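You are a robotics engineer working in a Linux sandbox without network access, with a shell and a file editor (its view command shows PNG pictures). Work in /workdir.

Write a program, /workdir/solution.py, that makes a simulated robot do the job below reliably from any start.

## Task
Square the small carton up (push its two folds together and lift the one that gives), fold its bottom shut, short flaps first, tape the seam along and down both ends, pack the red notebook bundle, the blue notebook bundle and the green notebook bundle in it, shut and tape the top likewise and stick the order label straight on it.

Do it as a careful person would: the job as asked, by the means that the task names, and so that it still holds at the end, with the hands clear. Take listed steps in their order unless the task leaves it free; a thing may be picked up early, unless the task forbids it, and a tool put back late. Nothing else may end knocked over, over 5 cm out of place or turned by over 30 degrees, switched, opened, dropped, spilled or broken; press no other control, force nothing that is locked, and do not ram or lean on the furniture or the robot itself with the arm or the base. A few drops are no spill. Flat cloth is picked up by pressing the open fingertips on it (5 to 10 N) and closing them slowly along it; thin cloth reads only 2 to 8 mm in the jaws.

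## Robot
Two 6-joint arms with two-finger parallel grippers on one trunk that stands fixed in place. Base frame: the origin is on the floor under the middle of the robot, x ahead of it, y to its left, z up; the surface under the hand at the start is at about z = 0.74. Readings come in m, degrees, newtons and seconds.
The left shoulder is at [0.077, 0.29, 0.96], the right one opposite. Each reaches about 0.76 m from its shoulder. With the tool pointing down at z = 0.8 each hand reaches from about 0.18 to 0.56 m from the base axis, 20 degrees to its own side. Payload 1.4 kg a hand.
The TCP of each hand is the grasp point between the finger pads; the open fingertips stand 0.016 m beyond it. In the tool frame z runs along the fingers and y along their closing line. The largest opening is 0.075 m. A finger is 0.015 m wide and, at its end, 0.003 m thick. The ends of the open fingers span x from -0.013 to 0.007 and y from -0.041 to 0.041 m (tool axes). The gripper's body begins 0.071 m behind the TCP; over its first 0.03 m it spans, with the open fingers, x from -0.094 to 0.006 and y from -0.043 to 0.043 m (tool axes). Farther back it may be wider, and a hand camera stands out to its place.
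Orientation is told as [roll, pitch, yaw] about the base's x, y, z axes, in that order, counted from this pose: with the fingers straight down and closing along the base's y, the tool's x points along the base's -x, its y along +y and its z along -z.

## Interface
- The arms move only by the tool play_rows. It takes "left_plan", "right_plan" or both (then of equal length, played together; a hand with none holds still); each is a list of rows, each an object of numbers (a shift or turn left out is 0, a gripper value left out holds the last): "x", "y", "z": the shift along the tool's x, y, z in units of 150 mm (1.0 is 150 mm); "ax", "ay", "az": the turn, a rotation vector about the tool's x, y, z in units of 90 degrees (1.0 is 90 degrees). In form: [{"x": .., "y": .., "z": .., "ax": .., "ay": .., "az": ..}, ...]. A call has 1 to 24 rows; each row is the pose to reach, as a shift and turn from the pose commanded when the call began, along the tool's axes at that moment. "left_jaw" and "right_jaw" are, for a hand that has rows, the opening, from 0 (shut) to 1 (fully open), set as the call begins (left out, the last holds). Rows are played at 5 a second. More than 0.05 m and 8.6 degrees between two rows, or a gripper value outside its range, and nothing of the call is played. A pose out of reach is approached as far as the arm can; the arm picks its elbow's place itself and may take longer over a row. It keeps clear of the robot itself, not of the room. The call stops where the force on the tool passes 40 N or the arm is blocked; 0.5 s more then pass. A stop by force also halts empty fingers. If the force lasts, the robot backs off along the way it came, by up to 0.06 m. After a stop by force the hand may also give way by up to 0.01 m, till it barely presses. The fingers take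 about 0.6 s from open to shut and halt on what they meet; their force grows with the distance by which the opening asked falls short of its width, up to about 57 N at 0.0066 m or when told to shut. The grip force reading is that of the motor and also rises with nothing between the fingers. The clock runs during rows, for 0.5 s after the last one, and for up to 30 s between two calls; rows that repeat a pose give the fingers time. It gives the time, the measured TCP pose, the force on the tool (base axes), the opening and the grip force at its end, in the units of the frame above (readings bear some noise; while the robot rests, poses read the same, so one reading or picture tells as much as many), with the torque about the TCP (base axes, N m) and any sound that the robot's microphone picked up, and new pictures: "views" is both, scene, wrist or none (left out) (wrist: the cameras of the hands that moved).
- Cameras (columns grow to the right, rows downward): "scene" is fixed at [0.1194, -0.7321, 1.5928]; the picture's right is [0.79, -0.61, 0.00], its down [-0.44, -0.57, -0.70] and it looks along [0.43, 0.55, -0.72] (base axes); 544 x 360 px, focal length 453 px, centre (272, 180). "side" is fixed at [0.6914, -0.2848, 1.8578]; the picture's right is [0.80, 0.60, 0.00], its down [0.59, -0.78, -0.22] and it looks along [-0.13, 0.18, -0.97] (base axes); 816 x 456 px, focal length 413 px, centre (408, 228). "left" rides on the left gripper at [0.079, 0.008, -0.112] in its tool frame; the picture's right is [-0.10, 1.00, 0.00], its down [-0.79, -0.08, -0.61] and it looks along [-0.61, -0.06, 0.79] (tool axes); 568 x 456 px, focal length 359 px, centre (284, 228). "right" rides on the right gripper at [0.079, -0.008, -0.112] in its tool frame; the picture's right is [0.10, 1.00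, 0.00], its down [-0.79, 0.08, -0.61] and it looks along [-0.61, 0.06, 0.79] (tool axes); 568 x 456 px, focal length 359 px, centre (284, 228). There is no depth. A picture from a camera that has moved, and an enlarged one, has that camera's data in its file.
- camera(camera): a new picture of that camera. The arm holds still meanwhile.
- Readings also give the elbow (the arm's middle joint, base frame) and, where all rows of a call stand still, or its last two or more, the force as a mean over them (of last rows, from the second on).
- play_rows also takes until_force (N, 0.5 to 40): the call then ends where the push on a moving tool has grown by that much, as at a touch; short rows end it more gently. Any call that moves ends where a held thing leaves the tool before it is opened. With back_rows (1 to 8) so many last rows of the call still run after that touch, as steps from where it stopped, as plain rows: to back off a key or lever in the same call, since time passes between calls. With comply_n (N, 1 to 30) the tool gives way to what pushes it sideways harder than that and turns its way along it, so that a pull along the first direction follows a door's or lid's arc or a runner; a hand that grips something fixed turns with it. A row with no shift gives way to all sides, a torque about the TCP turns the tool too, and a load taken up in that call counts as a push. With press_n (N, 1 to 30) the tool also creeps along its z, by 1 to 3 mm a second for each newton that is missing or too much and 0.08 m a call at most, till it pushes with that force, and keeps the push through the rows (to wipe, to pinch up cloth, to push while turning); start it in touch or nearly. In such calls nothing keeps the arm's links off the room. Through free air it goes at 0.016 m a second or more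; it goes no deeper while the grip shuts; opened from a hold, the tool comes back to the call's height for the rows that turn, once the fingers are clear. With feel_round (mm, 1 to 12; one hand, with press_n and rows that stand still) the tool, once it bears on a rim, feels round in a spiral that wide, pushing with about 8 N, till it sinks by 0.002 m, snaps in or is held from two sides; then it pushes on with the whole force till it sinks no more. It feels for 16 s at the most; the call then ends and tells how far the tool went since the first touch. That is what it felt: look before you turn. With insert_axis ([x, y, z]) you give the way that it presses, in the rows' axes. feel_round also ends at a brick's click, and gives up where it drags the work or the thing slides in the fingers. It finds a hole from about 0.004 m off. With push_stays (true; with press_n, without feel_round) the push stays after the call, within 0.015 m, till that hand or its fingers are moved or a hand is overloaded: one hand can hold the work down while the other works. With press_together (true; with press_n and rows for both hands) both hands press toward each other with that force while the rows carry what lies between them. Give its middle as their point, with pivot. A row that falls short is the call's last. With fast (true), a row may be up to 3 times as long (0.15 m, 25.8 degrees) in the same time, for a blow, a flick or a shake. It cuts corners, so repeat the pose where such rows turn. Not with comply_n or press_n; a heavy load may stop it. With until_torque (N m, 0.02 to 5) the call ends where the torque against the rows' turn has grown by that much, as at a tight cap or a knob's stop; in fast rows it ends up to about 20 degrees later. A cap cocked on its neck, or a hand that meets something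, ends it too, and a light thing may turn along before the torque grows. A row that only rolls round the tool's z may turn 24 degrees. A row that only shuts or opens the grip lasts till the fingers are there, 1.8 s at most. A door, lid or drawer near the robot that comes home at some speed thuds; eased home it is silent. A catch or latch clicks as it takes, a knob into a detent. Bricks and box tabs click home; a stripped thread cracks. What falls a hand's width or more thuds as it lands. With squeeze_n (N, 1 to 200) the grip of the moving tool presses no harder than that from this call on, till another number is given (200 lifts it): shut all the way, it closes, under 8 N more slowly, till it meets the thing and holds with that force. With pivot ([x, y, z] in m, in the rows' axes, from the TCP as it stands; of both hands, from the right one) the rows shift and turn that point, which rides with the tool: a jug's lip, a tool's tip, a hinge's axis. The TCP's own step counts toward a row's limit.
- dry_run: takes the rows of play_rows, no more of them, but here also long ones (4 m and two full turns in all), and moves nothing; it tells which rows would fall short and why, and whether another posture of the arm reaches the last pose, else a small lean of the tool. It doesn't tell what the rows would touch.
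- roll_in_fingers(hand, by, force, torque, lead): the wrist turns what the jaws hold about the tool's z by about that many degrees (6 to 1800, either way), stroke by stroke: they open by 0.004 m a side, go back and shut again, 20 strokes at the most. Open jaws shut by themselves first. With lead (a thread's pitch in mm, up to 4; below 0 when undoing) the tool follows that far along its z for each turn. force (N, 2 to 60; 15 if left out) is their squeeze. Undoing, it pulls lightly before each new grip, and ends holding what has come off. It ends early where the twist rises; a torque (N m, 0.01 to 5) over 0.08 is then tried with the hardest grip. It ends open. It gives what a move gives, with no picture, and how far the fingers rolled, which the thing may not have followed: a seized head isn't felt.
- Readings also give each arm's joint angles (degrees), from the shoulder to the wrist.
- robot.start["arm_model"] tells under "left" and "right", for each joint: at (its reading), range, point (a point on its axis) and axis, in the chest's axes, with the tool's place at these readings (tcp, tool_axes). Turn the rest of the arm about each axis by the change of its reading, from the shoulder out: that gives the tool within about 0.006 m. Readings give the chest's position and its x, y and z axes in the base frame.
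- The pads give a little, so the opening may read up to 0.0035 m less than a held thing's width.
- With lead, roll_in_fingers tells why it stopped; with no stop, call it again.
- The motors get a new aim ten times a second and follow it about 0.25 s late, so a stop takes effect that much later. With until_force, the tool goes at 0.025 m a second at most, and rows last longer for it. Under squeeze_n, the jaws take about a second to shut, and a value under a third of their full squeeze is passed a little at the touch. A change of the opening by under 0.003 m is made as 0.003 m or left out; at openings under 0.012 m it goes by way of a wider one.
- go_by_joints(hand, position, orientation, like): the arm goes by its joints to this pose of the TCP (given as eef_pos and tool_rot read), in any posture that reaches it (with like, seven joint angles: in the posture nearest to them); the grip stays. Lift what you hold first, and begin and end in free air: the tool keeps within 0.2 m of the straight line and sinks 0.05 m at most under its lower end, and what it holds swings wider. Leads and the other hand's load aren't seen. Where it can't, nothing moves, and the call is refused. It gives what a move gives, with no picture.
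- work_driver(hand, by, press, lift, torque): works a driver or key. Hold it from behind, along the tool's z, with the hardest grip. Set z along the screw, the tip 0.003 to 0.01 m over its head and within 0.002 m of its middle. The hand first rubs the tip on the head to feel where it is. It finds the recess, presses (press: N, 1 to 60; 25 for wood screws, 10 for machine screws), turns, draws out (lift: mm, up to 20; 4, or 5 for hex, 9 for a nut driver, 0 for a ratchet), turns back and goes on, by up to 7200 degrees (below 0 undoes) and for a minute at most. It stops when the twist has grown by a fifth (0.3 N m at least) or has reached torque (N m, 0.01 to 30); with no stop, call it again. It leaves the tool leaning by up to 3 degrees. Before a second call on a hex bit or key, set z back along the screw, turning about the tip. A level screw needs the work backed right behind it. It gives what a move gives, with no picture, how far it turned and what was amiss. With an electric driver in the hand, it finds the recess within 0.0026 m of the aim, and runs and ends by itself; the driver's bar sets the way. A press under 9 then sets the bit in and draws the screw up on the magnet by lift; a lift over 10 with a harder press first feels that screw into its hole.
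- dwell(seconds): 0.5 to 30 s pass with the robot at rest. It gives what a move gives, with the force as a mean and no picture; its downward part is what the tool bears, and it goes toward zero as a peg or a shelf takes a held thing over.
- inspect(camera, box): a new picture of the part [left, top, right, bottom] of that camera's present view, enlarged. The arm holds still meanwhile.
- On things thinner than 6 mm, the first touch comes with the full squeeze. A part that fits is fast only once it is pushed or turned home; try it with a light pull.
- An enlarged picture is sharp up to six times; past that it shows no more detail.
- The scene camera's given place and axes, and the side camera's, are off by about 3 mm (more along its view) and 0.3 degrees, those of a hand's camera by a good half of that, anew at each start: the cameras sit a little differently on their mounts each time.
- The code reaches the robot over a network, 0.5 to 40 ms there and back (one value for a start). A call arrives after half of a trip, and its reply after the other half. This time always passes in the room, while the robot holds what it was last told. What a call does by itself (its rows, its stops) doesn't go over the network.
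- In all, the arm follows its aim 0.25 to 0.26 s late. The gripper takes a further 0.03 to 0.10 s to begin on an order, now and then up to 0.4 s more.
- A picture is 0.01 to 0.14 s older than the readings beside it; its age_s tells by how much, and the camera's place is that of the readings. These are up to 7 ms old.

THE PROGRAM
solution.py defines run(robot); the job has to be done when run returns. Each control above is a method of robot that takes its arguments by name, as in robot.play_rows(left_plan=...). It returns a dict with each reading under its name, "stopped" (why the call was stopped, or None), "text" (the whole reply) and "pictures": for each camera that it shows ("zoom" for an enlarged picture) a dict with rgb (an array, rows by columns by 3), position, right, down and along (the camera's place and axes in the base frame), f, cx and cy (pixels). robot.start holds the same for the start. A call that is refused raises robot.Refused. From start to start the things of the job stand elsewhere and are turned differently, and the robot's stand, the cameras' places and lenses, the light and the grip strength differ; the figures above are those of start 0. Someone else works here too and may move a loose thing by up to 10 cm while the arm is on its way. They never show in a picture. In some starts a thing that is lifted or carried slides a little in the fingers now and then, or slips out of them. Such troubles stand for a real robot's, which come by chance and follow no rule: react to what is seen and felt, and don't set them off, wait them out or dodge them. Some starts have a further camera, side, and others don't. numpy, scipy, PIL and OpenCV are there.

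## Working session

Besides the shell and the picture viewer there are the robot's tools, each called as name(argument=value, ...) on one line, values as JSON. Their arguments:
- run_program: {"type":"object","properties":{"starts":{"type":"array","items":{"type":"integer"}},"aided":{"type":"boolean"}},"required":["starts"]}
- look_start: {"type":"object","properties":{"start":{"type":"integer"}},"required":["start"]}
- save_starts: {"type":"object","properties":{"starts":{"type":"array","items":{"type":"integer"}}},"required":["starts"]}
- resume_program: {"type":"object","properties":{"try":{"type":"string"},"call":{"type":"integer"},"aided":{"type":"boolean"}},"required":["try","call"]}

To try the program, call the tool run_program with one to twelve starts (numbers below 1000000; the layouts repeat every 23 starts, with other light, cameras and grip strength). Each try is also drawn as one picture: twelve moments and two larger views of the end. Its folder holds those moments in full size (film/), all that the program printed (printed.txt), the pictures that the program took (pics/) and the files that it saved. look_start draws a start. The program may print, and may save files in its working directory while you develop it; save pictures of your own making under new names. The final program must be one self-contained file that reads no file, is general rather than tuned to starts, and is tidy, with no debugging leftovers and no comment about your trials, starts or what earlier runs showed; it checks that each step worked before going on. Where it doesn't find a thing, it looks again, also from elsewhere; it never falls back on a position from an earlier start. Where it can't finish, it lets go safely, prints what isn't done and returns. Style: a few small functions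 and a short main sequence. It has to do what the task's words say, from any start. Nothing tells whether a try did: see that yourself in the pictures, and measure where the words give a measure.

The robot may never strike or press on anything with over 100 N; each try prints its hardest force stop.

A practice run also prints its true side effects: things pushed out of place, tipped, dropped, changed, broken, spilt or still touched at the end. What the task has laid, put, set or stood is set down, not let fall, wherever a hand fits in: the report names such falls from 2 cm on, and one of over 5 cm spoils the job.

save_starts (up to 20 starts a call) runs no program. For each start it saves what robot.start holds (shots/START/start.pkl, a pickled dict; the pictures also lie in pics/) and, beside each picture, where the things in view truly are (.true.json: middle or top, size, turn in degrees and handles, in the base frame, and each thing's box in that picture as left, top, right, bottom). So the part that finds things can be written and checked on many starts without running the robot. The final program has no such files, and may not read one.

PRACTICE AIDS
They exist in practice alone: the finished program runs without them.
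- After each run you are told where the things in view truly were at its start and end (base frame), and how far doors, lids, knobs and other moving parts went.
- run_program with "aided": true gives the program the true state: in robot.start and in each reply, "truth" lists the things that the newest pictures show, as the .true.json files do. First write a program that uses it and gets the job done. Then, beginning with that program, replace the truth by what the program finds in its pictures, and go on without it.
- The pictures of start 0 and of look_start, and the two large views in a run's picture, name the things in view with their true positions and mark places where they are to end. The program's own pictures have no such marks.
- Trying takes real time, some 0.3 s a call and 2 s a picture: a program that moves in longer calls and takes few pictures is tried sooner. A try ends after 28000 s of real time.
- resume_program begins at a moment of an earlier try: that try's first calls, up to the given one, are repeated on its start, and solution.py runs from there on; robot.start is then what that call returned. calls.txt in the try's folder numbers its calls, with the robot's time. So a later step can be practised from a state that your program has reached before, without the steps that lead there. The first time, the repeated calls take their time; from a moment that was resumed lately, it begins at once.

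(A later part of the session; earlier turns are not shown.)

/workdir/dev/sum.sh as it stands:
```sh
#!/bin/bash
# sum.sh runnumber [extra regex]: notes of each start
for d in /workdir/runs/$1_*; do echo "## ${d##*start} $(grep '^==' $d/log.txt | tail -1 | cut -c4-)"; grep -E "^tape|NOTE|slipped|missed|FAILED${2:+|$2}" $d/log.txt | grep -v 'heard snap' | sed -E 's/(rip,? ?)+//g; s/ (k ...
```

```bash
cd /workdir && dev/sum.sh 084
```

```text
## 118 9 tape_top 940
tape [ 0.336 0.311 0.295 0. 0.403 0.408 -0. -0. ] 
tape [0.328 0.296 0.284 0.315 0.397 0.388 0.208 0.197] 
 NOTE 758 right hand out of reach, row 1 (row 1: the arm can't take that pose from this posture; short by 0.0 m and 4.0 degrees)
tape [0.289 0.285 0.308 0.334 0.268 0.253 0.239 0. ] snap ktf=90 ftf=90
tape [0.309 0.294 0.295 0.303 0.256 0.242 0.256 0. ] snap ktf=90 ftf=90
 NOTE 1356 heard snap, snap,
tape [0.303 0.272 0.293 0.289 0.27 0.252 0.245 0. ] snap ktf=90 ftf=90
 NOTE 1528 heard snap,
 NOTE 1576 stopped in row 10 (right the held thing left the tool; the commanded pose is now the measured one stopped in row 10 (right hand): the held thing left the tool;
slipped
 NOTE 1627 stopped in row 21 (right the held thing left the tool; the commanded pose is now the measured one stopped in row 21 (right hand): the held thing left the tool;
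tape [0.303 0.276 0.301 0.303 0.261 0.252 0.265 0. ] ktf=90 ftf=90
FAILED Failed('the tape does not hold') ['steps', 'tape_top', 'tape'] 1614
## 120 9 tape_top 778
tape [0.347 0.358 0.345 0.268 0.453 0.459 0.101 0.175] 
tape [0.216 0.332 0.332 0.33 0.178 0.183 0.342 0. ] 
 NOTE 1095 right hand out of reach, row 15 (row 15: the arm can't take that pose from this posture; short by 0.012 m and 2.0 degrees)
 NOTE 1115 right hand out of reach, row 7 (row 7: joint 4 at its end (1 is at the shoulder); short by 0.021 m and 3.0 degrees)
tape [0.226 0.344 0.328 0.325 0.199 0.189 0.367 0. ] 
 NOTE 1184 heard snap,
tape [0.213 0.335 0.341 0.335 0.139 0.156 0.345 0. ] 
 NOTE 1359 heard snap,
tape [0.217 0.328 0.335 0.338 0.127 0.134 0.358 0. ] 
FAILED Failed('the tape does not hold') ['steps', 'tape_top', 'tape'] 1614
## 123 11 put_gun_back 1008
tape [0.283 0.295 0.281 0.214 0.458 0.488 0.174 0.119] snap
tape [0.264 0.292 0.322 0.32 0.269 0.251 0.347 0.313] snap
## 124 9 tape_top 790
tape [0.33 0.307 0.294 0.318 0.371 0.373 0.128 0.134] 
tape [0.347 0.322 0.316 0.308 0. 0. 0. 0. ] 
tape [0.337 0.322 0.313 0.304 0.114 0.115 0. 0. ] snap
tape [0.341 0.327 0.319 0.315 0. 0. 0. 0. ] 
tape [0.346 0.325 0.31 0.315 0.112 0.114 0. 0. ] 
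FAILED Failed('the tape does not hold') ['steps', 'tape_top', 'tape'] 1614
## 125 9 tape_top 750
 NOTE 258 left hand out of reach, row 1 (row 1: the arm can't take that pose from this posture; short by 0.0 m and 3.0 degrees)
tape [0.376 0.349 0.337 0.35 0.288 0.296 0.19 0.199] 
tape [0.371 0.365 0.369 0.363 0.059 0.049 0.391 0. ] snap
 NOTE 986 heard snap,
tape [0.395 0.382 0.369 0.374 0.088 0.074 0. 0. ] snap
tape [0.369 0.381 0.367 0.387 0.06 0.068 0. 0. ] snap
tape [0.388 0.367 0.368 0.342 0.062 0.052 0. 0. ] snap
FAILED Failed('the tape does not hold') ['steps', 'tape_top', 'tape'] 1614
## 126 11 put_gun_back 1038
tape [0.359 0.305 0.27 0.314 0.36 0.368 0.251 0.256] 
tape [0.23 0.189 0.215 0.245 0.192 0.196 0.443 0.393] snap ktf=90 ftf=90
## 127 9 tape_top 778
 NOTE 289 left hand out of reach, row 1 (row 1: the arm can't take that pose from this posture; short by 0.0 m and 3.0 degrees)
tape [0.308 0.336 0.318 0.214 0.428 0.417 0.192 0.187] snap
tape [0.383 0.253 0.288 0.286 0.327 0.321 0.217 0. ] snap ktf=90 ftf=90
tape [0.378 0.251 0.28 0.297 0.33 0.318 0. 0. ] snap ktf=90 ftf=90
tape [0.384 0.253 0.279 0.299 0.318 0.305 0.216 0. ] snap ktf=90 ftf=90
tape [0.388 0.245 0.283 0.299 0.335 0.319 0. 0. ] snap ktf=90 ftf=90
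FAILED Failed('the tape does not hold') ['steps', 'tape_top', 'tape'] 1614
## 129 4 shut_flaps 334
 NOTE 112 right hand out of reach, row 9 (row 9: the arm is stretched; short by 0.02 m and 3.0 degrees)
 NOTE 362 stopped in row 2 (left h the held thing left the tool; the commanded pose is now the measured one stopped in row 2 (left hand): the held thing left the tool; th
FAILED Failed('the carton does not stand as it should') ['steps', 'shut_flaps', 'expect_carton'] 1099
```

```bash
cd /workdir && cat src/6_carton.py src/7_shut.py
```

```text
# ---------------------------------------------------------------- making up the carton

LYING = rot(Y, -90)
OPEN, SPRUNG, SHUT = (0, 0, 0, 0), (50, 90, 50, 90), (90, 90, 90, 90)
Stance = namedtuple("Stance", "upper lower lying", defaults=(False,))


def carton_views(job, middle, aside=0.3):
    """Views of the carton from the hands, each from its own side, and from the fixed cameras."""
    places = {"left": np.array([0.27, min(middle[1] + aside, 0.2), 1.17]), "right": np.array([0.24, middle[1] - aside, 1.17])}
    return [job.eyes.look(name, place, middle) for name, place in places.items()] + job.eyes.enlarged(middle, 0.26)


def fit_carton(views, guess, stance):
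    """The carton's place and skew, near the guess; and how sure that is."""
    def middle(x, y, yaw, skew):
        return on_table(x, y, yaw) @ (Pose(HALF_WIDTH * cos(skew) * Z, LYING) if stance.lying else
                                      Pose((HALF_HEIGHT + FLAP * cos(stance.lower)) * Z))

    def shape(*values):
        return middle(*values).at(carton_plates(values[3], stance.upper, stance.lower))

    guesses = [*guess.p[:2], guess.yaw, 0] + block(*[(-0.08, -0.04, 0, 0.04, 0.08)] * 2, (-15, 0, 15), (0,))
    masks = [ndimage.binary_fill_holes(view.shows(CARD)) for view in views]
    values, sureness = fit_shape(views, masks, shape, guesses, (0.01, 0.01, 4, 4))
    for _ in range(2 if stance.upper == OPEN else 0):
        filled = [mask | (view.covered([middle(*values).at(MOUTH)]) > 0) for view, mask in zip(views, masks)]
        values, sureness = fit_shape(views, filled, shape, [values], (0.004, 0.004, 2, 2))
    return values, sureness


def find_carton(job, guess, *stances):
    """Finds the carton in one of these stances, or as it last stood. False if it is in none of them."""
    for aside in (0.3, 0.22):
        job.views = carton_views(job, guess.p + 0.09 * Z, aside)
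        fits = [(*fit_carton(job.views, guess, stance), stance) for stance in stances or [job.stance]]
        values, sureness, stance = max(fits, key=lambda fit: fit[1])
        guess = on_table(*values[:3])
        if sureness > 0.8:
            job.carton, job.skew, job.stance = guess, values[3], stance
            return True
    return False


def expect_carton(job, guess, *stances):
    if not find_carton(job, guess, *stances):
        raise Failed("the carton does not stand as it should")


def squeezing(left, right, force, down=0.0):
    """Aims with which the two fingertips push toward each other."""
    line = unit(right.p - left.p)
    return left.pushing(force * line - down * Z), right.pushing(-force * line - down * Z)


def span(hands):
    return norm(hands.left.now.p - hands.right.now.p)


def touch_folds(job, left, right, force, gap=0.004):
    """Brings both hands down on the table beside the flat carton and squeezes it.

    The gap between the right hand's fingers sets how high its leading fingertip meets the fold.
    """
    hands, along = job.hands, job.flat.R[:, 1]
    hands.swing("left", left.shifted(0.13 * Z), left_jaw=0)
    hands.swing("right", right.shifted(0.13 * Z), right_jaw=gap)
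    hands.go(left.shifted(0.02 * Z), right.shifted(0.02 * Z))
    left, right = (aim.shifted(-0.003 * Z).pushing(-1.5 * Z) for aim in (left, right))
    hands.both([(left, right), (left.shifted(-0.015 * along), right.shifted(0.03 * along))], step=0.006)
    left, right = Pose(hands.left.now.p, left.R), Pose(hands.right.now.p, right.R)
    hands.go(*squeezing(left, right, force, down=1))
    return left, right


def leave_folds(job, left, right):
    job.hands.both([(left.shifted([0, 0.015, up]), right.shifted([0, -0.015, up])) for up in (0, 0.13)])


def find_flat(job):
    for aside in (0.3, 0.22):
        place, sureness = fit_flat(carton_views(job, job.flat.p, aside))
        job.flat = on_table(*place)
        if sureness > SURE:
            return job.flat
    raise Failed("the flat carton is not to be seen")


def slide_flat(job, goal):
    """Slides the flat carton to the goal by its two folded edges."""
    def easiest(name, x):
        aims = [Pose(job.flat.at([x, SIDE[name] * 0.207, 0]), pointing(-SIDE[name] * roll, pitch, job.flat.yaw / 2 + yaw))
                for roll, yaw, pitch in product((30, 20), (0, 20, -20), (0, -15, -30))]
        return min(((awkwardness(job, name, aim), aim) for aim in aims), key=lambda choice: choice[0])

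    choices = min(([easiest(name, x) for name in SIDE] for x in (-0.02, -0.09)), key=lambda pair: pair[0][0] + pair[1][0])
    left, right = touch_folds(job, choices[0][1], choices[1][1], 4)
    log('slide', span(job.hands), [c[0] for c in choices])
    left = goal @ Pose(job.flat.local(left.p), pointing(-30))
    right = goal @ Pose(job.flat.local(right.p), pointing(30))
    job.hands.go(*squeezing(left, right, 4), step=0.012)
    log('slid', span(job.hands))
    leave_folds(job, left, right)
    job.flat = goal


def open_up(job, gap):
    """Pushes the folds together and lifts the one that gives.

    Tells how much farther apart the fingertips are than the folds; nothing if the carton stayed flat.
    """
    hands, flat = job.hands, job.flat
    left, right = touch_folds(job, flat @ Pose(np.array([-0.015, 0.207, 0]), pointing(-32, 0, 15)),
                              flat @ Pose(np.array([-0.015, -0.213, 0]), pointing(45, 0, -20)), 6, gap)
    shut = span(hands)
    for force, lift in ((8, 0.035), (12, 0.035), (16, 0.04), (12, 0.08)):
        hands.go(*squeezing(left, right.shifted(flat.R @ [0, 3.3 * lift ** 2, lift]), force), step=0.006)
        log(force, span(hands) - shut)
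    if 0.008 < shut - span(hands) < 0.04:
        return shut - 0.382
    hands.go(*squeezing(left, right, 5), step=0.01)
    leave_folds(job, left, right)


def bend_past_square(job, place, slack):
    """Goes on pushing the folds together, on the way to that place, so that the carton springs back to square."""
    hands, height = job.hands, job.hands.left.aim.p[2] - TABLE

    def opened(where, angle, force, lift=0.0, roll=52):
        tipped = where @ Pose(np.array([-0.015, -0.11, height + lift]), rot(X, 0.75 * max(0, angle - 100)))
        left, right = tipped.at([(0, 0.22, 0), (0, -0.16 * cos(angle), 0.16 * sin(angle))])
        return squeezing(Pose(left, where.R @ pointing(-roll, 0, 15)),
                         Pose(right + slack * unit(right - left), where.R @ pointing(45, 0, -20)), force)

    start = job.flat @ Pose(0.08 * Y)
    hands.both([opened(start, 45, 8, roll=32), opened(start.toward(place, 0.3), 65, 5, 0.008, roll=32),
                opened(place, 85, 3, 0.008), opened(place, 100, 2)], step=0.012)
    hands.both([opened(place, 120, 2), opened(place, 135, 2), opened(place, 135, 5)], step=0.01, wait=15)
    log('135')
    hands.both([opened(place, 120, 2), opened(place, 100, 1), opened(place, 85, 0)], step=0.01)
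    log('85')
    hands.go(*(arm.aim @ Pose(-0.04 * Z) for arm in (hands.left, hands.right)), step=0.01)
    hands.go(hands.left.aim.shifted([0, 0.03, 0.2]), hands.right.aim.shifted([0, -0.03, 0.06]))


def roll_carton(job, edge, goal, axle, turn, pitches):
    """Holds the end walls between two fingertips and tips the carton about an edge, which goes to the goal meanwhile.

    axle: where the fingertips hold it, from the edge; pitches: those of the hands at the start and at the end.
    """
    hands = job.hands

    def held(t, force, gap=0.004, lift=0.0, down=0.0):
        base = edge.toward(goal, min(1, t / 0.7))
        middle = base @ Pose(rot(Y, turn * t) @ axle + lift * Z)
        pitch = np.interp(t, (0, 0.72), pitches)
        return squeezing(Pose(middle.at((HALF_LENGTH + gap) * Y), pointing(-35, pitch, base.yaw)),
                         Pose(middle.at((-HALF_LENGTH - gap) * Y), pointing(35, pitch, min(base.yaw, 10))), force, down)

    for name, aim in zip(SIDE, held(0, 0, 0.07, 0.25 - axle[2])):
        hands.swing(name, aim, **{name + "_jaw": 0})
    hands.both([held(0, 0, 0.06, 0.04), held(0, 0, 0.025)])
    for name in SIDE:
        hands.settle(name)
    hands.both([held(0, 0), held(0, 5)], step=0.008)
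    log('axle', span(hands))
    hands.both([held(t, 5, lift=0.01 + 0.02 * t) for t in np.linspace(0.05, 0.72, 8)], step=0.012)
    log('65')
    hands.both([held(t, 5, down=2) for t in np.linspace(0.72, 1, 6)], step=0.012)
    log('90')
    hands.both([held(1, 0), held(1, 0, 0.03)], step=0.008)
    hands.both([held(1, 0, 0.06, 0.03), held(1, 0, 0.07, 0.25 - (rot(Y, turn) @ axle)[2])])


def carry_by_flaps(job, goal):
    """Takes the carton by its two short flaps and sets it down square at the goal."""
    hands, height = job.hands, job.lid.p[2] - TABLE + 0.05

    def held(place, lift, skew=0.0):
        return [place @ Pose(np.array([0, side * (HALF_LENGTH - 0.004), height + lift]), pointing(0, -38, skew))
                for side in SIDE.values()]

    for name, aim in zip(SIDE, held(job.carton, 0.06, job.skew)):
        hands.swing(name, aim, **{name + "_jaw": 0.06})
    hands.go(*held(job.carton, 0, job.skew), step=0.015)
    for name in SIDE:
        hands.settle(name)
    hands.go(*held(job.carton, 0, job.skew), left_jaw=0, right_jaw=0, wait=3)
    log('flaps', hands.left.width, hands.right.width)
    hands.both([held(job.carton, 0.012), held(goal, 0.012)], step=0.015)
    for name in SIDE:
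        hands.settle(name)
    hands.go(*held(goal, -0.002), step=0.005)
    log('down')
    hands.go(*held(goal, -0.002), left_jaw=0.04, right_jaw=0.04, wait=2)
    hands.go(*held(goal, 0.06))
    expect_carton(job, goal)


def work_place(job, x, y, yaw=0.0, inset=0.095):
    """A place in front of the robot, moved ahead if it is less than the inset from the table's edge."""
    return on_table(max(x, job.near_edge + inset), y, yaw)


def turn_carton(job, goal):
    """Slides the carton to the goal, with its end walls between two fingertips."""
    hands, start = job.hands, job.carton

    def held(t, force=0.0, gap=0.004, rise=0.0):
        place = start.toward(goal, t).shifted((job.lid.p[2] - TABLE - 0.028 + rise) * Z)
        return squeezing(place @ Pose((HALF_LENGTH + gap) * Y, pointing(-32, -18)),
                         place @ Pose(-(HALF_LENGTH + gap) * Y, pointing(29, -22 - 0.6 * place.yaw)), force)

    for name, aim in zip(SIDE, held(0, 0, 0.04, 0.11)):
        hands.swing(name, aim, **{name + "_jaw": 0})
    hands.go(*held(0, 0, 0.025))
    for name in SIDE:
        hands.settle(name)
    hands.both([held(0)] + [held(t, 5 if job.bundles else 10) for t in np.linspace(0, 1, 9)], step=0.01)
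    log('turned')
    hands.both([held(1), held(1, 0, 0.025), held(1, 0, 0.04, 0.11)], step=0.015)
    expect_carton(job, goal)


def move_carton(job, goal):
    for _ in range(3):
        if job.carton.steps_to(goal, 0.025, 6) < 1:
            return
        turn_carton(job, goal)
    if job.carton.steps_to(goal, 0.05, 12) > 1:
        raise Failed("the carton would not slide")


def square_up(job):
    place = work_place(job, 0.385, -0.22, inset=0.05)
    if job.flat.p[1] > place.p[1] - 0.03:
        move_gun(job, gun_stand(job))
    for _ in range(4):
        if find_flat(job).steps_to(place, 0.03, 8) < 1:
            break
        slide_flat(job, place)
    else:
        raise Failed("the flat carton would not slide")
    move_gun(job, gun_stand(job))
    mark('slid')
    open_flat(job)


def open_flat(job):
    place = work_place(job, 0.43, -0.24)
    for gap in (0.008, 0.005, 0.009, 0.0065, 0):
        find_flat(job)
        slack = open_up(job, gap)
        if slack is not None:
            bend_past_square(job, place, slack)
            if find_carton(job, place, Stance(OPEN, 0, lying=True)):
                return
    raise Failed("the carton would not open")


def tip_over(job, stance, place, edges, axle, pitches):
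    """Tips the carton into that stance at that place; edges: how far ahead of its middle it turns, before and after."""
    for _ in range(3):
        roll_carton(job, job.carton @ Pose(edges[0] * X), place @ Pose(edges[1] * X), np.array(axle), 90 * np.sign(edges[0]), pitches)
        expect_carton(job, place, stance, job.stance)
        if job.stance == stance:
            return
    raise Failed("the carton would not tip over")


def stand_upside_down(job):
    tip_over(job, Stance(OPEN, 0), work_place(job, 0.385, -0.12), (HALF_HEIGHT + FLAP, -HALF_WIDTH), (-0.17, 0, 0.092), (-68, 4))
    carry_by_flaps(job, work_place(job, 0.38, -0.05))


# ---------------------------------------------------------------- shutting the flaps

SHORT_HINGE, LONG_HINGE = 0.107, 0.08


def from_end(side, tilt, twist=0):
    """The axes of a hand that reaches in over an end of the carton, with its jaws closing across the seam."""
    return rot(Y, twist) @ axes(-cos(tilt) * Z - side * sin(tilt) * Y, side * Y)


def on_flap(hinge, outward, angle, R, force, reach=0.06):
    """The aim that pushes on the outside of a flap, which is folded in by that angle."""
    face, to_tip = sin(angle) * Z + cos(angle) * outward, cos(angle) * Z - sin(angle) * outward
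    return Pose(hinge + reach * to_tip + 0.005 * face, R, -force * face)


def fold_short_flaps(job, lid, fold):
    def folded(angle, force):
        return [lid @ on_flap(side * SHORT_HINGE * Y - 0.004 * Z, side * Y, angle, from_end(side, 45), force)
                for side in SIDE.values()]

    for name, aim in zip(SIDE, folded(-40, 0)):
        job.hands.swing(name, aim.shifted(0.05 * Z), **{name + "_jaw": 0})
    job.hands.both([folded(-20, 0), folded(0, 0)] + [folded(angle, 2) for angle in np.linspace(10, fold, 8)], step=0.01)
    log('short')
    job.hands.go(*(aim.shifted(0.1 * Z) for aim in folded(80, 0)))


def straddling(lid, twist, opening, inward, beside=0.008, height=0.0, force=0.0, tilt=55):
    """The aims at which each hand has one finger on a short flap and the other behind the back flap."""
    finger = np.array([0.078 - beside, 0, height]) + rot(Y, twist) @ X * opening / 2
    return [lid @ Pose(finger + side * (SHORT_HINGE - inward) * Y, from_end(side, tilt, twist), -force * Z) for side in SIDE.values()]


def pinching(lid, twist, opening, inward, force):
    """The aim at which the right hand has the back flap's end between its fingers."""
    return straddling(lid, twist, opening, inward, height=0.003, force=force, tilt=78)[1]


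def trap_short_flaps(job, lid):
    """Holds the short flaps down and tips the back flap over them; the right hand keeps it there."""
    hands = job.hands
    hands.go(*straddling(lid, -25, WIDE, 0.045, 0.03, 0.085, tilt=45), left_jaw=WIDE, right_jaw=WIDE, wait=1)
    hands.both([straddling(lid, -25, WIDE, 0.04, 0.02, 0.05), straddling(lid, -25, WIDE, 0.045, 0.02, -0.003, 4),
                straddling(lid, -35, WIDE, 0.045, 0.014, 0, 6)], step=0.012)
    log('down')
    for twist, opening, inward in ((-40, 0.05, 0.04), (-50, 0.03, 0.035), (-55, 0.01, 0.03)):
        hands.go(*straddling(lid, twist, opening, inward, force=7), step=0.005, left_jaw=opening, right_jaw=opening, wait=1)
    log('trap')
    hands.go(right=pinching(lid, -55, 0.01, 0.02, 4))
    log('tilt')
    hands.go(right=pinching(lid, -55, 0.004, 0.02, 4), right_jaw=0, wait=1)
    log('pinch', hands.right.width)
    hands.go(left=straddling(lid, -52, 0.03, 0.03, 0.014, force=2)[0], left_jaw=0.03, wait=1)
    log('open')
    hands.go(left=straddling(lid, -52, 0.03, 0.028, 0.034, 0.008)[0], step=0.012)
    log('up')
    hands.go(straddling(lid, -52, 0.03, -0.04, 0.034, 0.008)[0], hands.right.aim.pushing(lid.R @ [0, -1.5, -4]), step=0.015)
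    log('out')


def fold_long_flaps(job, lid):
    """While the right hand holds the back flap, the left one presses the front flap down; then the back flap follows."""
    hands = job.hands

    def front(x, z, ahead=0.0, down=0.0, y=-0.01):
        return (lid @ Pose(np.array([x, y, z]), from_end(1, 30, -35), ahead * X - down * Z),
                pinching(lid, -55, 0.004, 0.02, 0).pushing(-ahead * lid.R[:, 0]))

    def back(angle, force=0.0, y=-0.04):
        return lid @ on_flap(LONG_HINGE * X + y * Y, X, angle, from_end(-1, 52), force, np.interp(angle, (50, 90), (0.068, 0.055)))

    hands.both([front(0, 0.1, y=0.16), front(-0.115, 0.11), front(-0.115, 0.065)], left_jaw=0)
    log('before')
    hands.both([front(-0.07, 0.067, 2), front(-0.035, 0.065, 3, 2), front(-0.005, 0.048, 2.5, 3),
                front(-0.008, 0.025, 1, 4, 0.01), front(-0.025, 0, 0, 10, 0.03)], step=0.01)
    log('front')
    hands.go(right=pinching(lid, -50, 0.03, 0.02, 2), right_jaw=0.03, wait=1)
    hands.go(right=pinching(lid, -45, 0.03, -0.04, 0), step=0.015)
    log('out')
    hands.go(right=[back(0, y=-0.14), back(0)], right_jaw=0)
    hands.go(right=[back(angle, 4) for angle in (20, 35, 50, 65, 78)] + [back(90, 10)], step=0.008, wait=15)
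    log('shut')
    hands.both([(front(-0.03, 0.04, y=0.03)[0], back(65)), (front(-0.06, 0.07, y=0.03)[0], back(30))])
    hands.go(hands.left.aim.shifted(0.06 * Z), hands.right.aim.shifted(0.06 * Z))


def shut_flaps(job):
    """Folds the upper flaps, the short ones first. The long ones spring half way back till they are taped."""
    for _ in range(2):
        fold_short_flaps(job, job.lid, 96 if job.stance.lower else 115)
        trap_short_flaps(job, job.lid)
        fold_long_flaps(job, job.lid)
        expect_carton(job, job.carton, *(job.stance._replace(upper=flaps) for flaps in (SPRUNG, (0, 50, 0, 50))))
        if job.stance.upper == SPRUNG:
            return
    raise Failed("the flaps would not stay folded")
```

```bash
cd /workdir && python3 dev/fl.py 084; grep -A16 '^== 4' runs/084_start129/log.txt | cut -c1-230; python3 dev/tv.py /tmp/m.png runs/084_start1{18,20,23,24,25,26,27}
```

```text
084_start118 b | t 52/96/95 (-8,2,-1) | o 56/86 (-3,-1,-1) e-4,1,-1 | f 90 (4,-4,-3) e1,0,4 | s 90 (4,-4,-3) | 51/52
084_start118 t | t 52/92/95 (-5,0,-2) | o 56/88 (-5,-1,-2) e0,-1,0 | f 90 (-1,-3,-3) e-2,1,5 | s 90 (-1,-3,-3) | 50/52
084_start120 b | t 51/94/97 (-11,2,-2) | o 54/85 (-7,-1,-2) e1,3,-4 | f 90 (-2,-1,-3) e5,-3,0 | s 90 (-2,-1,-3) | 50/52
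084_start120 t | t 53/93/91 (0,0,0) | o 55/88 (0,0,-1) e-2,1,-3 | f 90 (4,-1,-2) e4,-2,3 | s 90 (4,-1,-2) | 50/52
084_start123 b | t 51/95/96 (-13,1,-1) | o 55/86 (-12,-1,-1) e-4,1,2 | f 90 (4,-6,-4) e4,-2,0 | s 90 (4,-6,-4) | 50/52
084_start123 t | t 53/93/92 (0,0,0) | o 57/88 (0,0,0) e-1,1,1 | f 90 (2,0,-1) e3,1,2 | s 90 (2,0,-1) | 50/52
084_start124 b | t 51/94/97 (-9,0,-1) | o 55/86 (-8,-2,-1) e2,-1,-2 | f 90 (5,-6,-3) e4,-2,0 | s 90 (6,-6,-3) | 50/52
084_start124 t | t 53/94/94 (-1,1,0) | o 55/88 (0,0,0) e1,0,-1 | f 90 (6,-3,-2) e3,-2,1 | s 90 (6,-3,-2) | 50/52
084_start125 b | t 51/95/98 (-10,-1,-1) | o 54/85 (-17,1,0) e0,-1,1 | f 90 (5,-5,-4) e5,-4,-1 | s 90 (5,-6,-4) | 50/52
084_start125 t | t 54/90/91 (0,0,0) | o 56/88 (0,0,0) e0,-2,1 | f 90 (1,0,0) e1,-1,3 | s 90 (1,0,0) | 50/52
084_start126 b | t 51/96/97 (-11,-2,1) | o 54/85 (-18,-1,3) e-1,2,-1 | f 90 (6,-7,-1) e6,-1,1 | s 90 (6,-7,-1) | 50/52
084_start126 t | t 53/92/94 (-4,0,0) | o 56/88 (-3,0,0) e-2,2,-2 | f 90 (0,-2,-1) e0,4,3 | s 90 (0,-2,-1) | 50/52
084_start127 b | t 52/96/95 (-7,1,-1) | o 57/86 (0,-2,-2) e0,0,1 | f 90 (5,-5,-3) e3,0,4 | s 90 (5,-5,-3) | 51/52
084_start127 t | t 54/92/94 (-1,0,0) | o 58/88 (-1,0,0) e0,-1,0 | f 90 (0,-1,-1) e0,4,5 | s 90 (0,-1,-1) | 50/52
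084_start129 b | t 35/46/-21 (-6,98,0) | o 22/39 (-45,163,-2) e0,-10,22 | f -31 (-88,35,3) e0,1,1 | s 34 (-89,34,2) | -15/-16
== 4 shut_flaps 334
short fbf=-19 ftf=-8 lbf=64 lw=78 rbf=4 [ 0.512 -0.029  0.874] (-2.0, 91) l [0.511 0.032 0.959] e[34. 27. 52.] F[ 0.  7. 17.] r [ 0.475 -0.136  0.927] e[ -1. -40.  19.] F[ -1. -12.  18.]
down ktf=8 fbf=-6 lbf=49 lw=82 [0.502 0.034 0.876] (-5.0, 90) l [0.576 0.011 0.965] e[ 4. -5. 11.] F[ 4. -4.  8.] r [ 0.542 -0.117  0.896] e[-28.  -9. -57.] F[ 8. -1.  0.]
trap kbf=35 ktf=5 fbf=-33 ftf=-10 lbf=46 lw=50 rbf=-21 [0.506 0.069 0.877] (-2.0, 90) l [0.551 0.014 0.979] e[  2. -17.  43.] F[ 2. -7. 19.] r [ 0.515 -0.134  0.867] e[-34. -11. -69.] F[ 4.  0. -1.]
tilt kbf=35 ktf=5 fbf=-34 ftf=-10 lbf=46 lw=50 rbf=-21 [0.506 0.069 0.877] (-2.0, 90) l [0.552 0.015 0.978] e[  2. -15.  42.] F[ 2. -7. 18.] r [ 0.535 -0.137  0.904] e[-14.  -4. -35.] F[-5.  0.  2.]
pinch 0 kbf=35 ktf=5 fbf=-34 ftf=-10 lbf=46 lw=51 rbf=-21 [0.506 0.069 0.877] (-2.0, 90) l [0.552 0.016 0.978] e[  2. -15.  42.] F[ 1. -7. 18.] r [ 0.536 -0.138  0.904] e[-11.  -5. -33.] F[ 1. -0.  1.]
open kbf=24 ktf=5 fbf=-22 lbf=40 lw=60 rbf=-10 [0.497 0.073 0.876] (-4.0, 90) l [0.556 0.027 0.974] e[ 6. -4. 30.] F[-4. -2.  4.] r [ 0.536 -0.138  0.904] e[-11.  -5. -33.] F[ 0. -1.  2.]
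  NOTE 362 stopped in row 2 (left h the held thing left the tool; the commanded pose is now the measured one stopped in row 2 (left hand): the held thing left the tool; the commanded pose is now the measured one
up kbf=23 ktf=5 fbf=-20 lbf=39 lw=61 rbf=-9 [0.485 0.077 0.879] (-2.0, 87) l [0.541 0.03  0.98 ] e[11. -3. 28.] F[ 6. -1.  4.] r [ 0.536 -0.138  0.902] e[ 0. -1. -2.] F[-0.  1. -0.]
out kbf=22 ktf=5 fbf=-18 lbf=39 lw=63 rbf=-8 [0.467 0.134 0.877] (-4.0, 90) l [0.531 0.091 0.974] e[ -0. -10.  22.] F[ 4. -5.  3.] r [ 0.533 -0.149  0.881] e[ -3. -12. -24.] F[-1. -0.  2.]
before kbf=11 ktf=5 fbf=-15 lbf=31 lw=74 rbf=-8 [ 0.331 -0.025  0.877] (4.0, 67) l [ 0.36  -0.058  0.994] e[-1. -3. -3.] F[ 1. -2.  3.] r [ 0.545 -0.133  0.93 ] e[-2.  0. -6.] F[-0.  0. -3.]
front kbf=33 ktf=5 fbf=-31 lbf=43 lw=48 rbf=-20 rtf=-4 [0.424 0.006 0.875] (1.0, 86) l [ 0.459 -0.045  0.973] e[  8. -30.  41.] F[ 3. -6. 19.] r [ 0.546 -0.132  0.937] e[-0.  1.  1.] F[ 0.  2. -1.]
out kbf=33 ktf=5 fbf=-32 lbf=43 lw=48 rbf=-20 rtf=-4 [0.425 0.006 0.875] (1.0, 86) l [ 0.46  -0.045  0.974] e[  9. -29.  42.] F[ 2. -5. 17.] r [ 0.553 -0.194  0.947] e[-3. -0.  1.] F[-5.  4.  1.]
shut kbf=34 ktf=5 fbf=-33 lbf=44 lw=49 rbf=-21 [0.423 0.005 0.875] (0.0, 87) l [ 0.459 -0.047  0.974] e[  8. -32.  42.] F[ 2. -5. 18.] r [ 0.504 -0.098  0.915] e[  3. -12. -22.] F[ 3. -0.  9.]
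  fit_carton 394s [  0.301   0.007 -23.5     0.   ] 0.67
  fit_carton 394s [  0.291   0.01  -21.5     0.   ] 0.68
  fit_carton 399s [  0.226  -0.01  -12.    -10.   ] 0.61Traceback (most recent call last):
  File "/workdir/dev/tv.py", line 17, in <module>
    H=pickle.load(open('runs/%s/hist.pkl'%r,'rb')); L=open('runs/%s/log.txt'%r).read().split('\n')
                  ~~~~^^^^^^^^^^^^^^^^^^^^^^^^^^^
FileNotFoundError: [Errno 2] No such file or directory: 'runs/runs/084_start118/hist.pkl'
```

View /tmp/m.png

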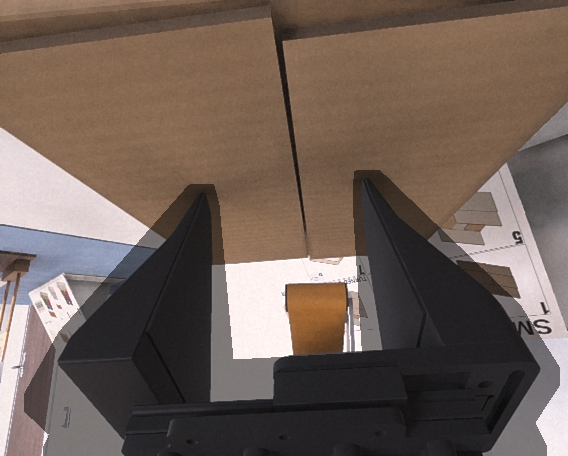

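```bash
cd /workdir && cat src/3_vision.py
```

```text
# ---------------------------------------------------------------- vision

Colour = namedtuple("Colour", "hue spread strength")
CARD, TAPE, GUN, HANDLE = Colour(55, 22, 0.15), Colour(55, 22, 0.47), Colour(32, 41, 0.42), Colour(4, 13, 0.55)
BUNDLE_COLOURS = {"red": Colour(-26, 14, 0.45), "blue": Colour(-114, 22, 0.33), "green": Colour(155, 25, 0.3)}


class View:
    """A picture: its camera, its lightness and tint, and where the robot is not in the way."""

    def __init__(self, picture, pose):
        self.pose, self.f, self.centre = pose, picture["f"], np.array([picture["cx"], picture["cy"]]) - 0.5
        logs = np.log(cv2.GaussianBlur(np.float32(picture["rgb"]), (0, 0), 0.9) + 4)
        self.light = logs.mean(2)
        self.tint = logs[..., 0] - logs[..., 1] + 1j * (logs[..., 1] - logs[..., 2])
        self.clear = np.ones(self.light.shape, bool)

    def pixels(self, points):
        local = self.pose.local(points)
        return self.centre + self.f * local[..., :2] / np.maximum(local[..., 2:], 0.01)

    def rays(self, pixels):
        """Directions of pixels, in the camera's axes."""
        return np.c_[(pixels - self.centre) / self.f, np.ones(len(pixels))]

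    def ground(self, pixels, height):
        """Where the rays of pixels come to that height over the table."""
        rays = self.rays(pixels) @ self.pose.R.T
        return self.pose.p + rays * (TABLE + height - self.pose.p[2]) / np.minimum(rays[:, 2:], -0.01)

    def sample(self, image, points):
        """An image's values at points in the room; not a number where they cannot be seen."""
        where = np.moveaxis(self.pixels(points)[..., ::-1], -1, 0)
        return ndimage.map_coordinates(np.where(self.clear, image, np.nan), where, order=1, cval=np.nan)

    def covered(self, parts):
        mask = np.zeros(self.light.shape, np.uint8)
        for part in parts:
            cv2.fillConvexPoly(mask, cv2.convexHull(np.int32(16 * self.pixels(part))), 1, shift=4)
        return mask

    def shows(self, colour):
        return (abs(self.tint) > colour.strength) & (abs(wrap(np.angle(self.tint, True) - colour.hue)) < colour.spread)

    def cast(self):
        """The tint that light grey things have in this camera."""
        tints, cast = self.tint[(self.light > np.median(self.light)) & (self.light < 5.42)], 0.11 + 0.06j
        for spread in (0.16, 0.1, 0.05):
            cast = tints[abs(tints - cast) < spread].mean()
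        return cast


class Eyes:
    """Takes views with the cameras."""

    def __init__(self, robot, hands):
        self.robot, self.hands = robot, hands
        self.fixed = {name: picture for name, picture in robot.start["pictures"].items() if name not in SIDE}
        self.turn = {name: np.eye(3) for name in self.fixed}
        self.cast = {name: View(picture, None).cast() for name, picture in robot.start["pictures"].items()}

    def view(self, name, picture):
        pose = Pose(np.array(picture["position"]), axes(picture["along"], picture["right"]))
        view = View(picture, pose)
        view.camera = name
        view.tint -= self.cast[name]
        if name in self.fixed:
            view.mount = pose
        else:
            arm = self.hands[name]
            view.mount = arm.reading.inverse() @ pose
            view.q = arm.q - arm.error
        self.place(view)
        parts = [part for arm in (self.hands.left, self.hands.right)
                 for part in arm_parts(arm, arm.q, arm.width)[:4 if arm.name == name else None]]
        ahead = [part for part in parts if view.pose.local(part)[:, 2].max() > 0.02]
        view.clear = cv2.dilate(view.covered(ahead), np.ones((19, 19))) == 0
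        return view

    def place(self, view):
        """Works out where a view's camera truly was."""
        if view.camera in self.fixed:
            view.pose = Pose(view.mount.p, self.turn[view.camera] @ view.mount.R)
        else:
            arm = self.hands[view.camera]
            view.pose = arm.tool(view.q + arm.error) @ view.mount.shifted(arm.camera_shift)

    def take(self, name):
        return self.view(name, self.robot.camera(camera=name)["pictures"][name])

    def enlarged(self, target, radius):
        """What the fixed cameras see round a point."""
        views = []
        for name, picture in self.fixed.items():
            whole = self.view(name, picture)
            middle, half = whole.pixels(target), whole.f * radius / norm(target - whole.pose.p)
            box = np.clip([middle - half, middle + half], 0, whole.light.shape[::-1]).astype(int)
            if (box[1] - box[0]).min() > max(half, 20):
                views.append(self.view(name, self.robot.inspect(camera=name, box=box.ravel().tolist())["pictures"]["zoom"]))
        return views

    def look(self, name, place, target, roll=0):
        """Takes a hand's camera to a place, turned to a target, and gives its view."""
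        self.hands.swing(name, watching(self.hands[name], place, target, roll), **{name + "_jaw": 0})
        return self.take(name)


def watching(arm, place, target, roll=0):
    """The aim at which the camera, at about that place, sees the target clear of the fingers."""
    line = unit(np.subtract(target, place))
    R = rot(line, roll) @ axes(line, arm.points[0] - target - 0.5 * Z) @ rot(Y, 24)
    return Pose(place + R @ [-0.079, 0, 0.126], R)


def climb(score, guesses, steps):
    """The best of the guesses, improved by ever smaller steps, and its score."""
    guesses, moves = np.array(guesses, float), np.diag(steps)[np.nonzero(steps)]
    moves = np.vstack([0 * moves[:1], moves, -moves])
    best, size = guesses[np.argmax(score(guesses))], 1.0
    while size > 0.03:
        scores = score(best + size * moves)
        best = best + size * moves[np.argmax(scores)]
        size /= 1 if np.argmax(scores) else 2
    return best, scores.max()


def fit_shape(views, masks, shape, guesses, steps, draw=View.covered):
    """The values with which shape(*values) covers the masks best, and how well it does."""
    votes = [np.float32((2.0 * mask - 1) * view.clear) for view, mask in zip(views, masks)]

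    def agreement(values):
        thing = shape(*values)
        return sum(vote[draw(view, thing).view(bool)].sum() for view, vote in zip(views, votes))

    best = climb(lambda guesses: np.array([agreement(values) for values in guesses]), guesses, steps)[0]
    return best, overlap(views, masks, [draw(view, shape(*best)) for view in views])


def overlap(views, masks, drawings):
    """How well drawings match the masks round them (0 to 1)."""
    shared = either = 0
    for view, mask, inside in zip(views, masks, drawings):
        near = cv2.dilate(inside, np.ones((41, 41)))
        shared += np.sum(view.clear & mask & (inside > 0))
        either += np.sum(view.clear & (mask & (near > 0) | (inside > 0)))
    return shared / (either + 100)


def across_rim(corners, widths):
    """Pairs of points inside and outside the rim of a level rectangle."""
    middle, half = corners.mean(0), np.ptp(corners, axis=0) / 2
    return np.array([[middle + half * (out + t * np.cross(Z, out)) + side * width * out for side in (-1, 1)]
                     for out in (X, Y, -X, -Y) for t in np.linspace(-0.8, 0.8, 6) for width in widths])


def contrast(view, image, pairs, places, height):
    """At each place (x, y, yaw), how well the first of each pair of points outshines the second (-1 to 1)."""
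    flat = np.multiply.outer(np.exp(1j * np.radians(places[:, 2])), pairs @ [1, 1j, 0]) + (places @ [1, 1j, 0])[:, None, None]
    values = view.sample(image, np.stack([flat.real, flat.imag, np.full(flat.shape, TABLE + height)], -1))
    return np.nan_to_num(np.tanh(3 * (values[..., 0] - values[..., 1]))).mean(1)


def blobs(view, mask, height):
    """The middles of a mask's patches, if they lie at that height and within reach."""
    stats, middles = cv2.connectedComponentsWithStats(np.uint8(ndimage.binary_erosion(mask & view.clear)))[2:]
    places = view.ground(middles[1:][stats[1:, 4] > 12], height)
    return places[(norm(places[:, :2]) < 1.05) & (places[:, 0] > 0.2), :2]


def card_outline(view):
    """Rays to where the largest piece of card in a view meets the bare table."""
    pieces = ndimage.label(ndimage.binary_closing(view.shows(CARD) & ~view.shows(TAPE), iterations=3))[0]
    card = pieces == 1 + np.argmax(np.bincount(pieces.ravel(), minlength=2)[1:])
    if card.sum() < 2000:
        return np.zeros((0, 3))
    table = (abs(view.tint) < 0.11) & (view.light > np.median(view.light[card]) - 0.25)
    other = ndimage.binary_opening(~card & ~table, iterations=3) | ~view.clear
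    edge = card & ~ndimage.binary_erosion(card) & ndimage.binary_dilation(table, iterations=4)
    edge &= ~ndimage.binary_dilation(other, iterations=7, border_value=1)
    return view.rays(np.argwhere(edge)[::5, ::-1])


def calibrate(eyes, views, flat):
    """Finds the errors of the joints and cameras by which all views of the flat carton agree.

    Tells the carton's place, and how many pixels its outlines still stray.
    """
    outlines = [card_outline(view) for view in views]
    spread = np.r_[0.1, 0.1, 30, np.tile([1.2, 0.7, 0.7, 2.2, 2.2, 2.5] + [0.004] * 3 + [0.0015] * 3, 2), [0.3] * 3 * len(eyes.fixed)]

    def misses(scaled):
        values = scaled * spread
        for arm, own in zip((eyes.hands.left, eyes.hands.right), values[3:27].reshape(2, 12)):
            arm.correct(own[:6], own[6:9], own[9:])
        eyes.turn = {name: rot(turn, 1) for name, turn in zip(eyes.fixed, values[27:].reshape(-1, 3))}
        found = []
        for view, rays in zip(views, outlines):
            eyes.place(view)
            camera = on_table(*flat + values[:3]).inverse() @ view.pose
            rays = rays @ camera.R.T
            off = [(abs(camera.p + rays * (z - camera.p[2]) / rays[:, 2:] - plate.mean(0)) - np.ptp(plate, axis=0) / 2)[:, :2].max(1)
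                   for plate in FLAT_CARTON for z in plate[:2, 2]]
            found.append(np.min(off, 0) * 900 * abs(rays[:, 2]) / norm(rays))
        return np.concatenate(found)

    scaled = np.zeros(len(spread))
    for softness in (12, 4, 1.5):
        def residuals(scaled):
            miss = misses(scaled)
            return np.r_[0.2 * miss / (1 + (miss / softness) ** 2) ** 0.4, scaled]
        scaled = least_squares(residuals, scaled, max_nfev=12).x
    return flat + (scaled * spread)[:3], np.percentile(abs(misses(scaled)), 80)
```

```bash
cd /workdir && cat dev/tv.py; python3 dev/tv.py /tmp/m.png 084_start1{18,20,23,24,25,26,27}; grep -B14 -A1 '^== 4' runs/084_start129/log.txt | cut -c1-230
```

```text
"""tv.py out run:state ... : the views of each tape check, unwarped (end, top, end)"""
import sys; sys.path.insert(0,'/workdir/dev')
from v import *
def carton_of(T):
    for a,b in (('small carton left wall','small carton right wall'),('small carton','small carton back wall')):
        if a in T and b in T: return (np.array(T[a]['centre'])+T[b]['centre'])/2
def strip(vs):
    c=carton_of(vs[-1].T); yaw=wrap(vs[-1].T['small carton']['yaw']+90,180); lid=Pose(c+.058*Z,rot(Z,yaw)); out=[]
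    x=np.arange(-.07,.07,.0007)[:,None,None]
    for n,P in ((-Y,x*X-.115*Y+np.arange(-.115,0,.0007)[:,None]*Z),(Z,x*X+np.arange(-.115,.115,.0007)[:,None]*Y),(Y,x*X+.115*Y+np.arange(0,-.115,-.0007)[:,None]*Z)):
        W=lid.at(P); m=W.mean((0,1))
        v=max(vs,key=lambda v:np.isfinite(v.sample(v.light,W[::9,::9])).mean()**3*(unit(v.pose.p-m)@lid.R@n)*(1.5 if v.camera in SIDE else 1))
        px=np.float32(v.pixels(W)); out+=[cv2.remap(v.rgb,px[...,0],px[...,1],cv2.INTER_LINEAR),np.zeros((len(x),2,3),np.uint8)]
    return np.hstack(out)
rows=[]
for r in sys.argv[2:]:
    H=pickle.load(open('runs/%s/hist.pkl'%r,'rb')); L=open('runs/%s/log.txt'%r).read().split('\n')
    ts=[float(re.search(r'(\d+)s',[m for m in L[:i] if 'find_carton' in m][-1])[1]) for i,l in enumerate(L) if l.startswith('tape [')]
    job,V=views(r,'end')
    for t in ts:
        im=strip([v for v in V if t-7<v.t<t+.7 and 'carton_views' in v.stack]); cv2.putText(im,'%s %d'%(r,t),(5,15),0,.5,(0,0,255)); rows.append(im)
if len(rows)%2: rows.append(0*rows[0])
cv2.imwrite(sys.argv[1],np.vstack([np.hstack(rows[i:i+2]) for i in range(0,len(rows),2)])[...,::-1])
85 lw=88 [ 0.477 -0.258  0.824] (0.0, 0) l [ 0.47  -0.129  0.755] e[10.  1.  9.] F[-1. -0.  2.] r [ 0.455 -0.374  0.915] e[-5.  4.  0.] F[-5.  5.  2.]
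  fit_carton 272s [ 0.476 -0.261  0.125 -2.625] 0.96
  find_carton 272s (0.476 -0.261 0.1) skew -2.6 True true [ 0.477 -0.26   0.823] [0.0] lw=86
== 3 stand_upside_down 272
axle 0.2354 lw=88 [ 0.478 -0.263  0.825] (1.0, 0) l [ 0.44  -0.146  0.834] e[-1. -2.  2.] F[-2. 12.  3.] r [ 0.448 -0.381  0.842] e[ 6. -2. 10.] F[ 2. -9. -2.]
65 lw=92 [ 0.404 -0.123  0.923] (-2.0, 66) l [0.396 0.001 0.948] e[-6.  4. -9.] F[-9. 10. -4.] r [ 0.398 -0.236  0.97 ] e[-4.  2. 13.] F[-9. -6. -3.]
90 lw=91 [ 0.47  -0.122  0.881] (0.0, 90) l [0.466 0.001 0.905] e[-17.   3.  -5.] F[-4.  5.  2.] r [ 0.48  -0.237  0.92 ] e[-3.  1. 10.] F[-10.  -5.  -2.]
  fit_carton 305s [ 0.472 -0.121 -1.875  1.5  ] 0.86
  fit_carton 305s [ 0.523 -0.13  -1.5   -4.75 ] 0.70
  find_carton 305s (0.472 -0.121 -1.9) skew 1.5 True true [ 0.474 -0.121  0.876] [-1.0] lw=91
flaps 0.0024 0.0024 lw=90 [ 0.474 -0.123  0.877] (-1.0, 90) l [ 0.477 -0.007  0.983] e[1. 5. 1.] F[ 0.  1. -0.] r [ 0.471 -0.233  0.984] e[ 3. -3.  2.] F[-2. -2. -0.]
down lw=89 [ 0.478 -0.05   0.878] (1.0, 90) l [0.478 0.064 0.985] e[3. 4. 5.] F[ 4. -2.  4.] r [ 0.478 -0.161  0.984] e[ 3. -1.  4.] F[ 2. -1.  4.]
  fit_carton 334s [ 0.476 -0.045 -0.5    0.188] 0.85
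  find_carton 334s (0.476 -0.045 -0.5) skew 0.2 True true [ 0.478 -0.048  0.876] [1.0] lw=89
== 4 shut_flaps 334
short fbf=-19 ftf=-8 lbf=64 lw=78 rbf=4 [ 0.512 -0.029  0.874] (-2.0, 91) l [0.511 0.032 0.959] e[34. 27. 52.] F[ 0.  7. 17.] r [ 0.475 -0.136  0.927] e[ -1. -40.  19.] F[ -1. -12.  18.]
```

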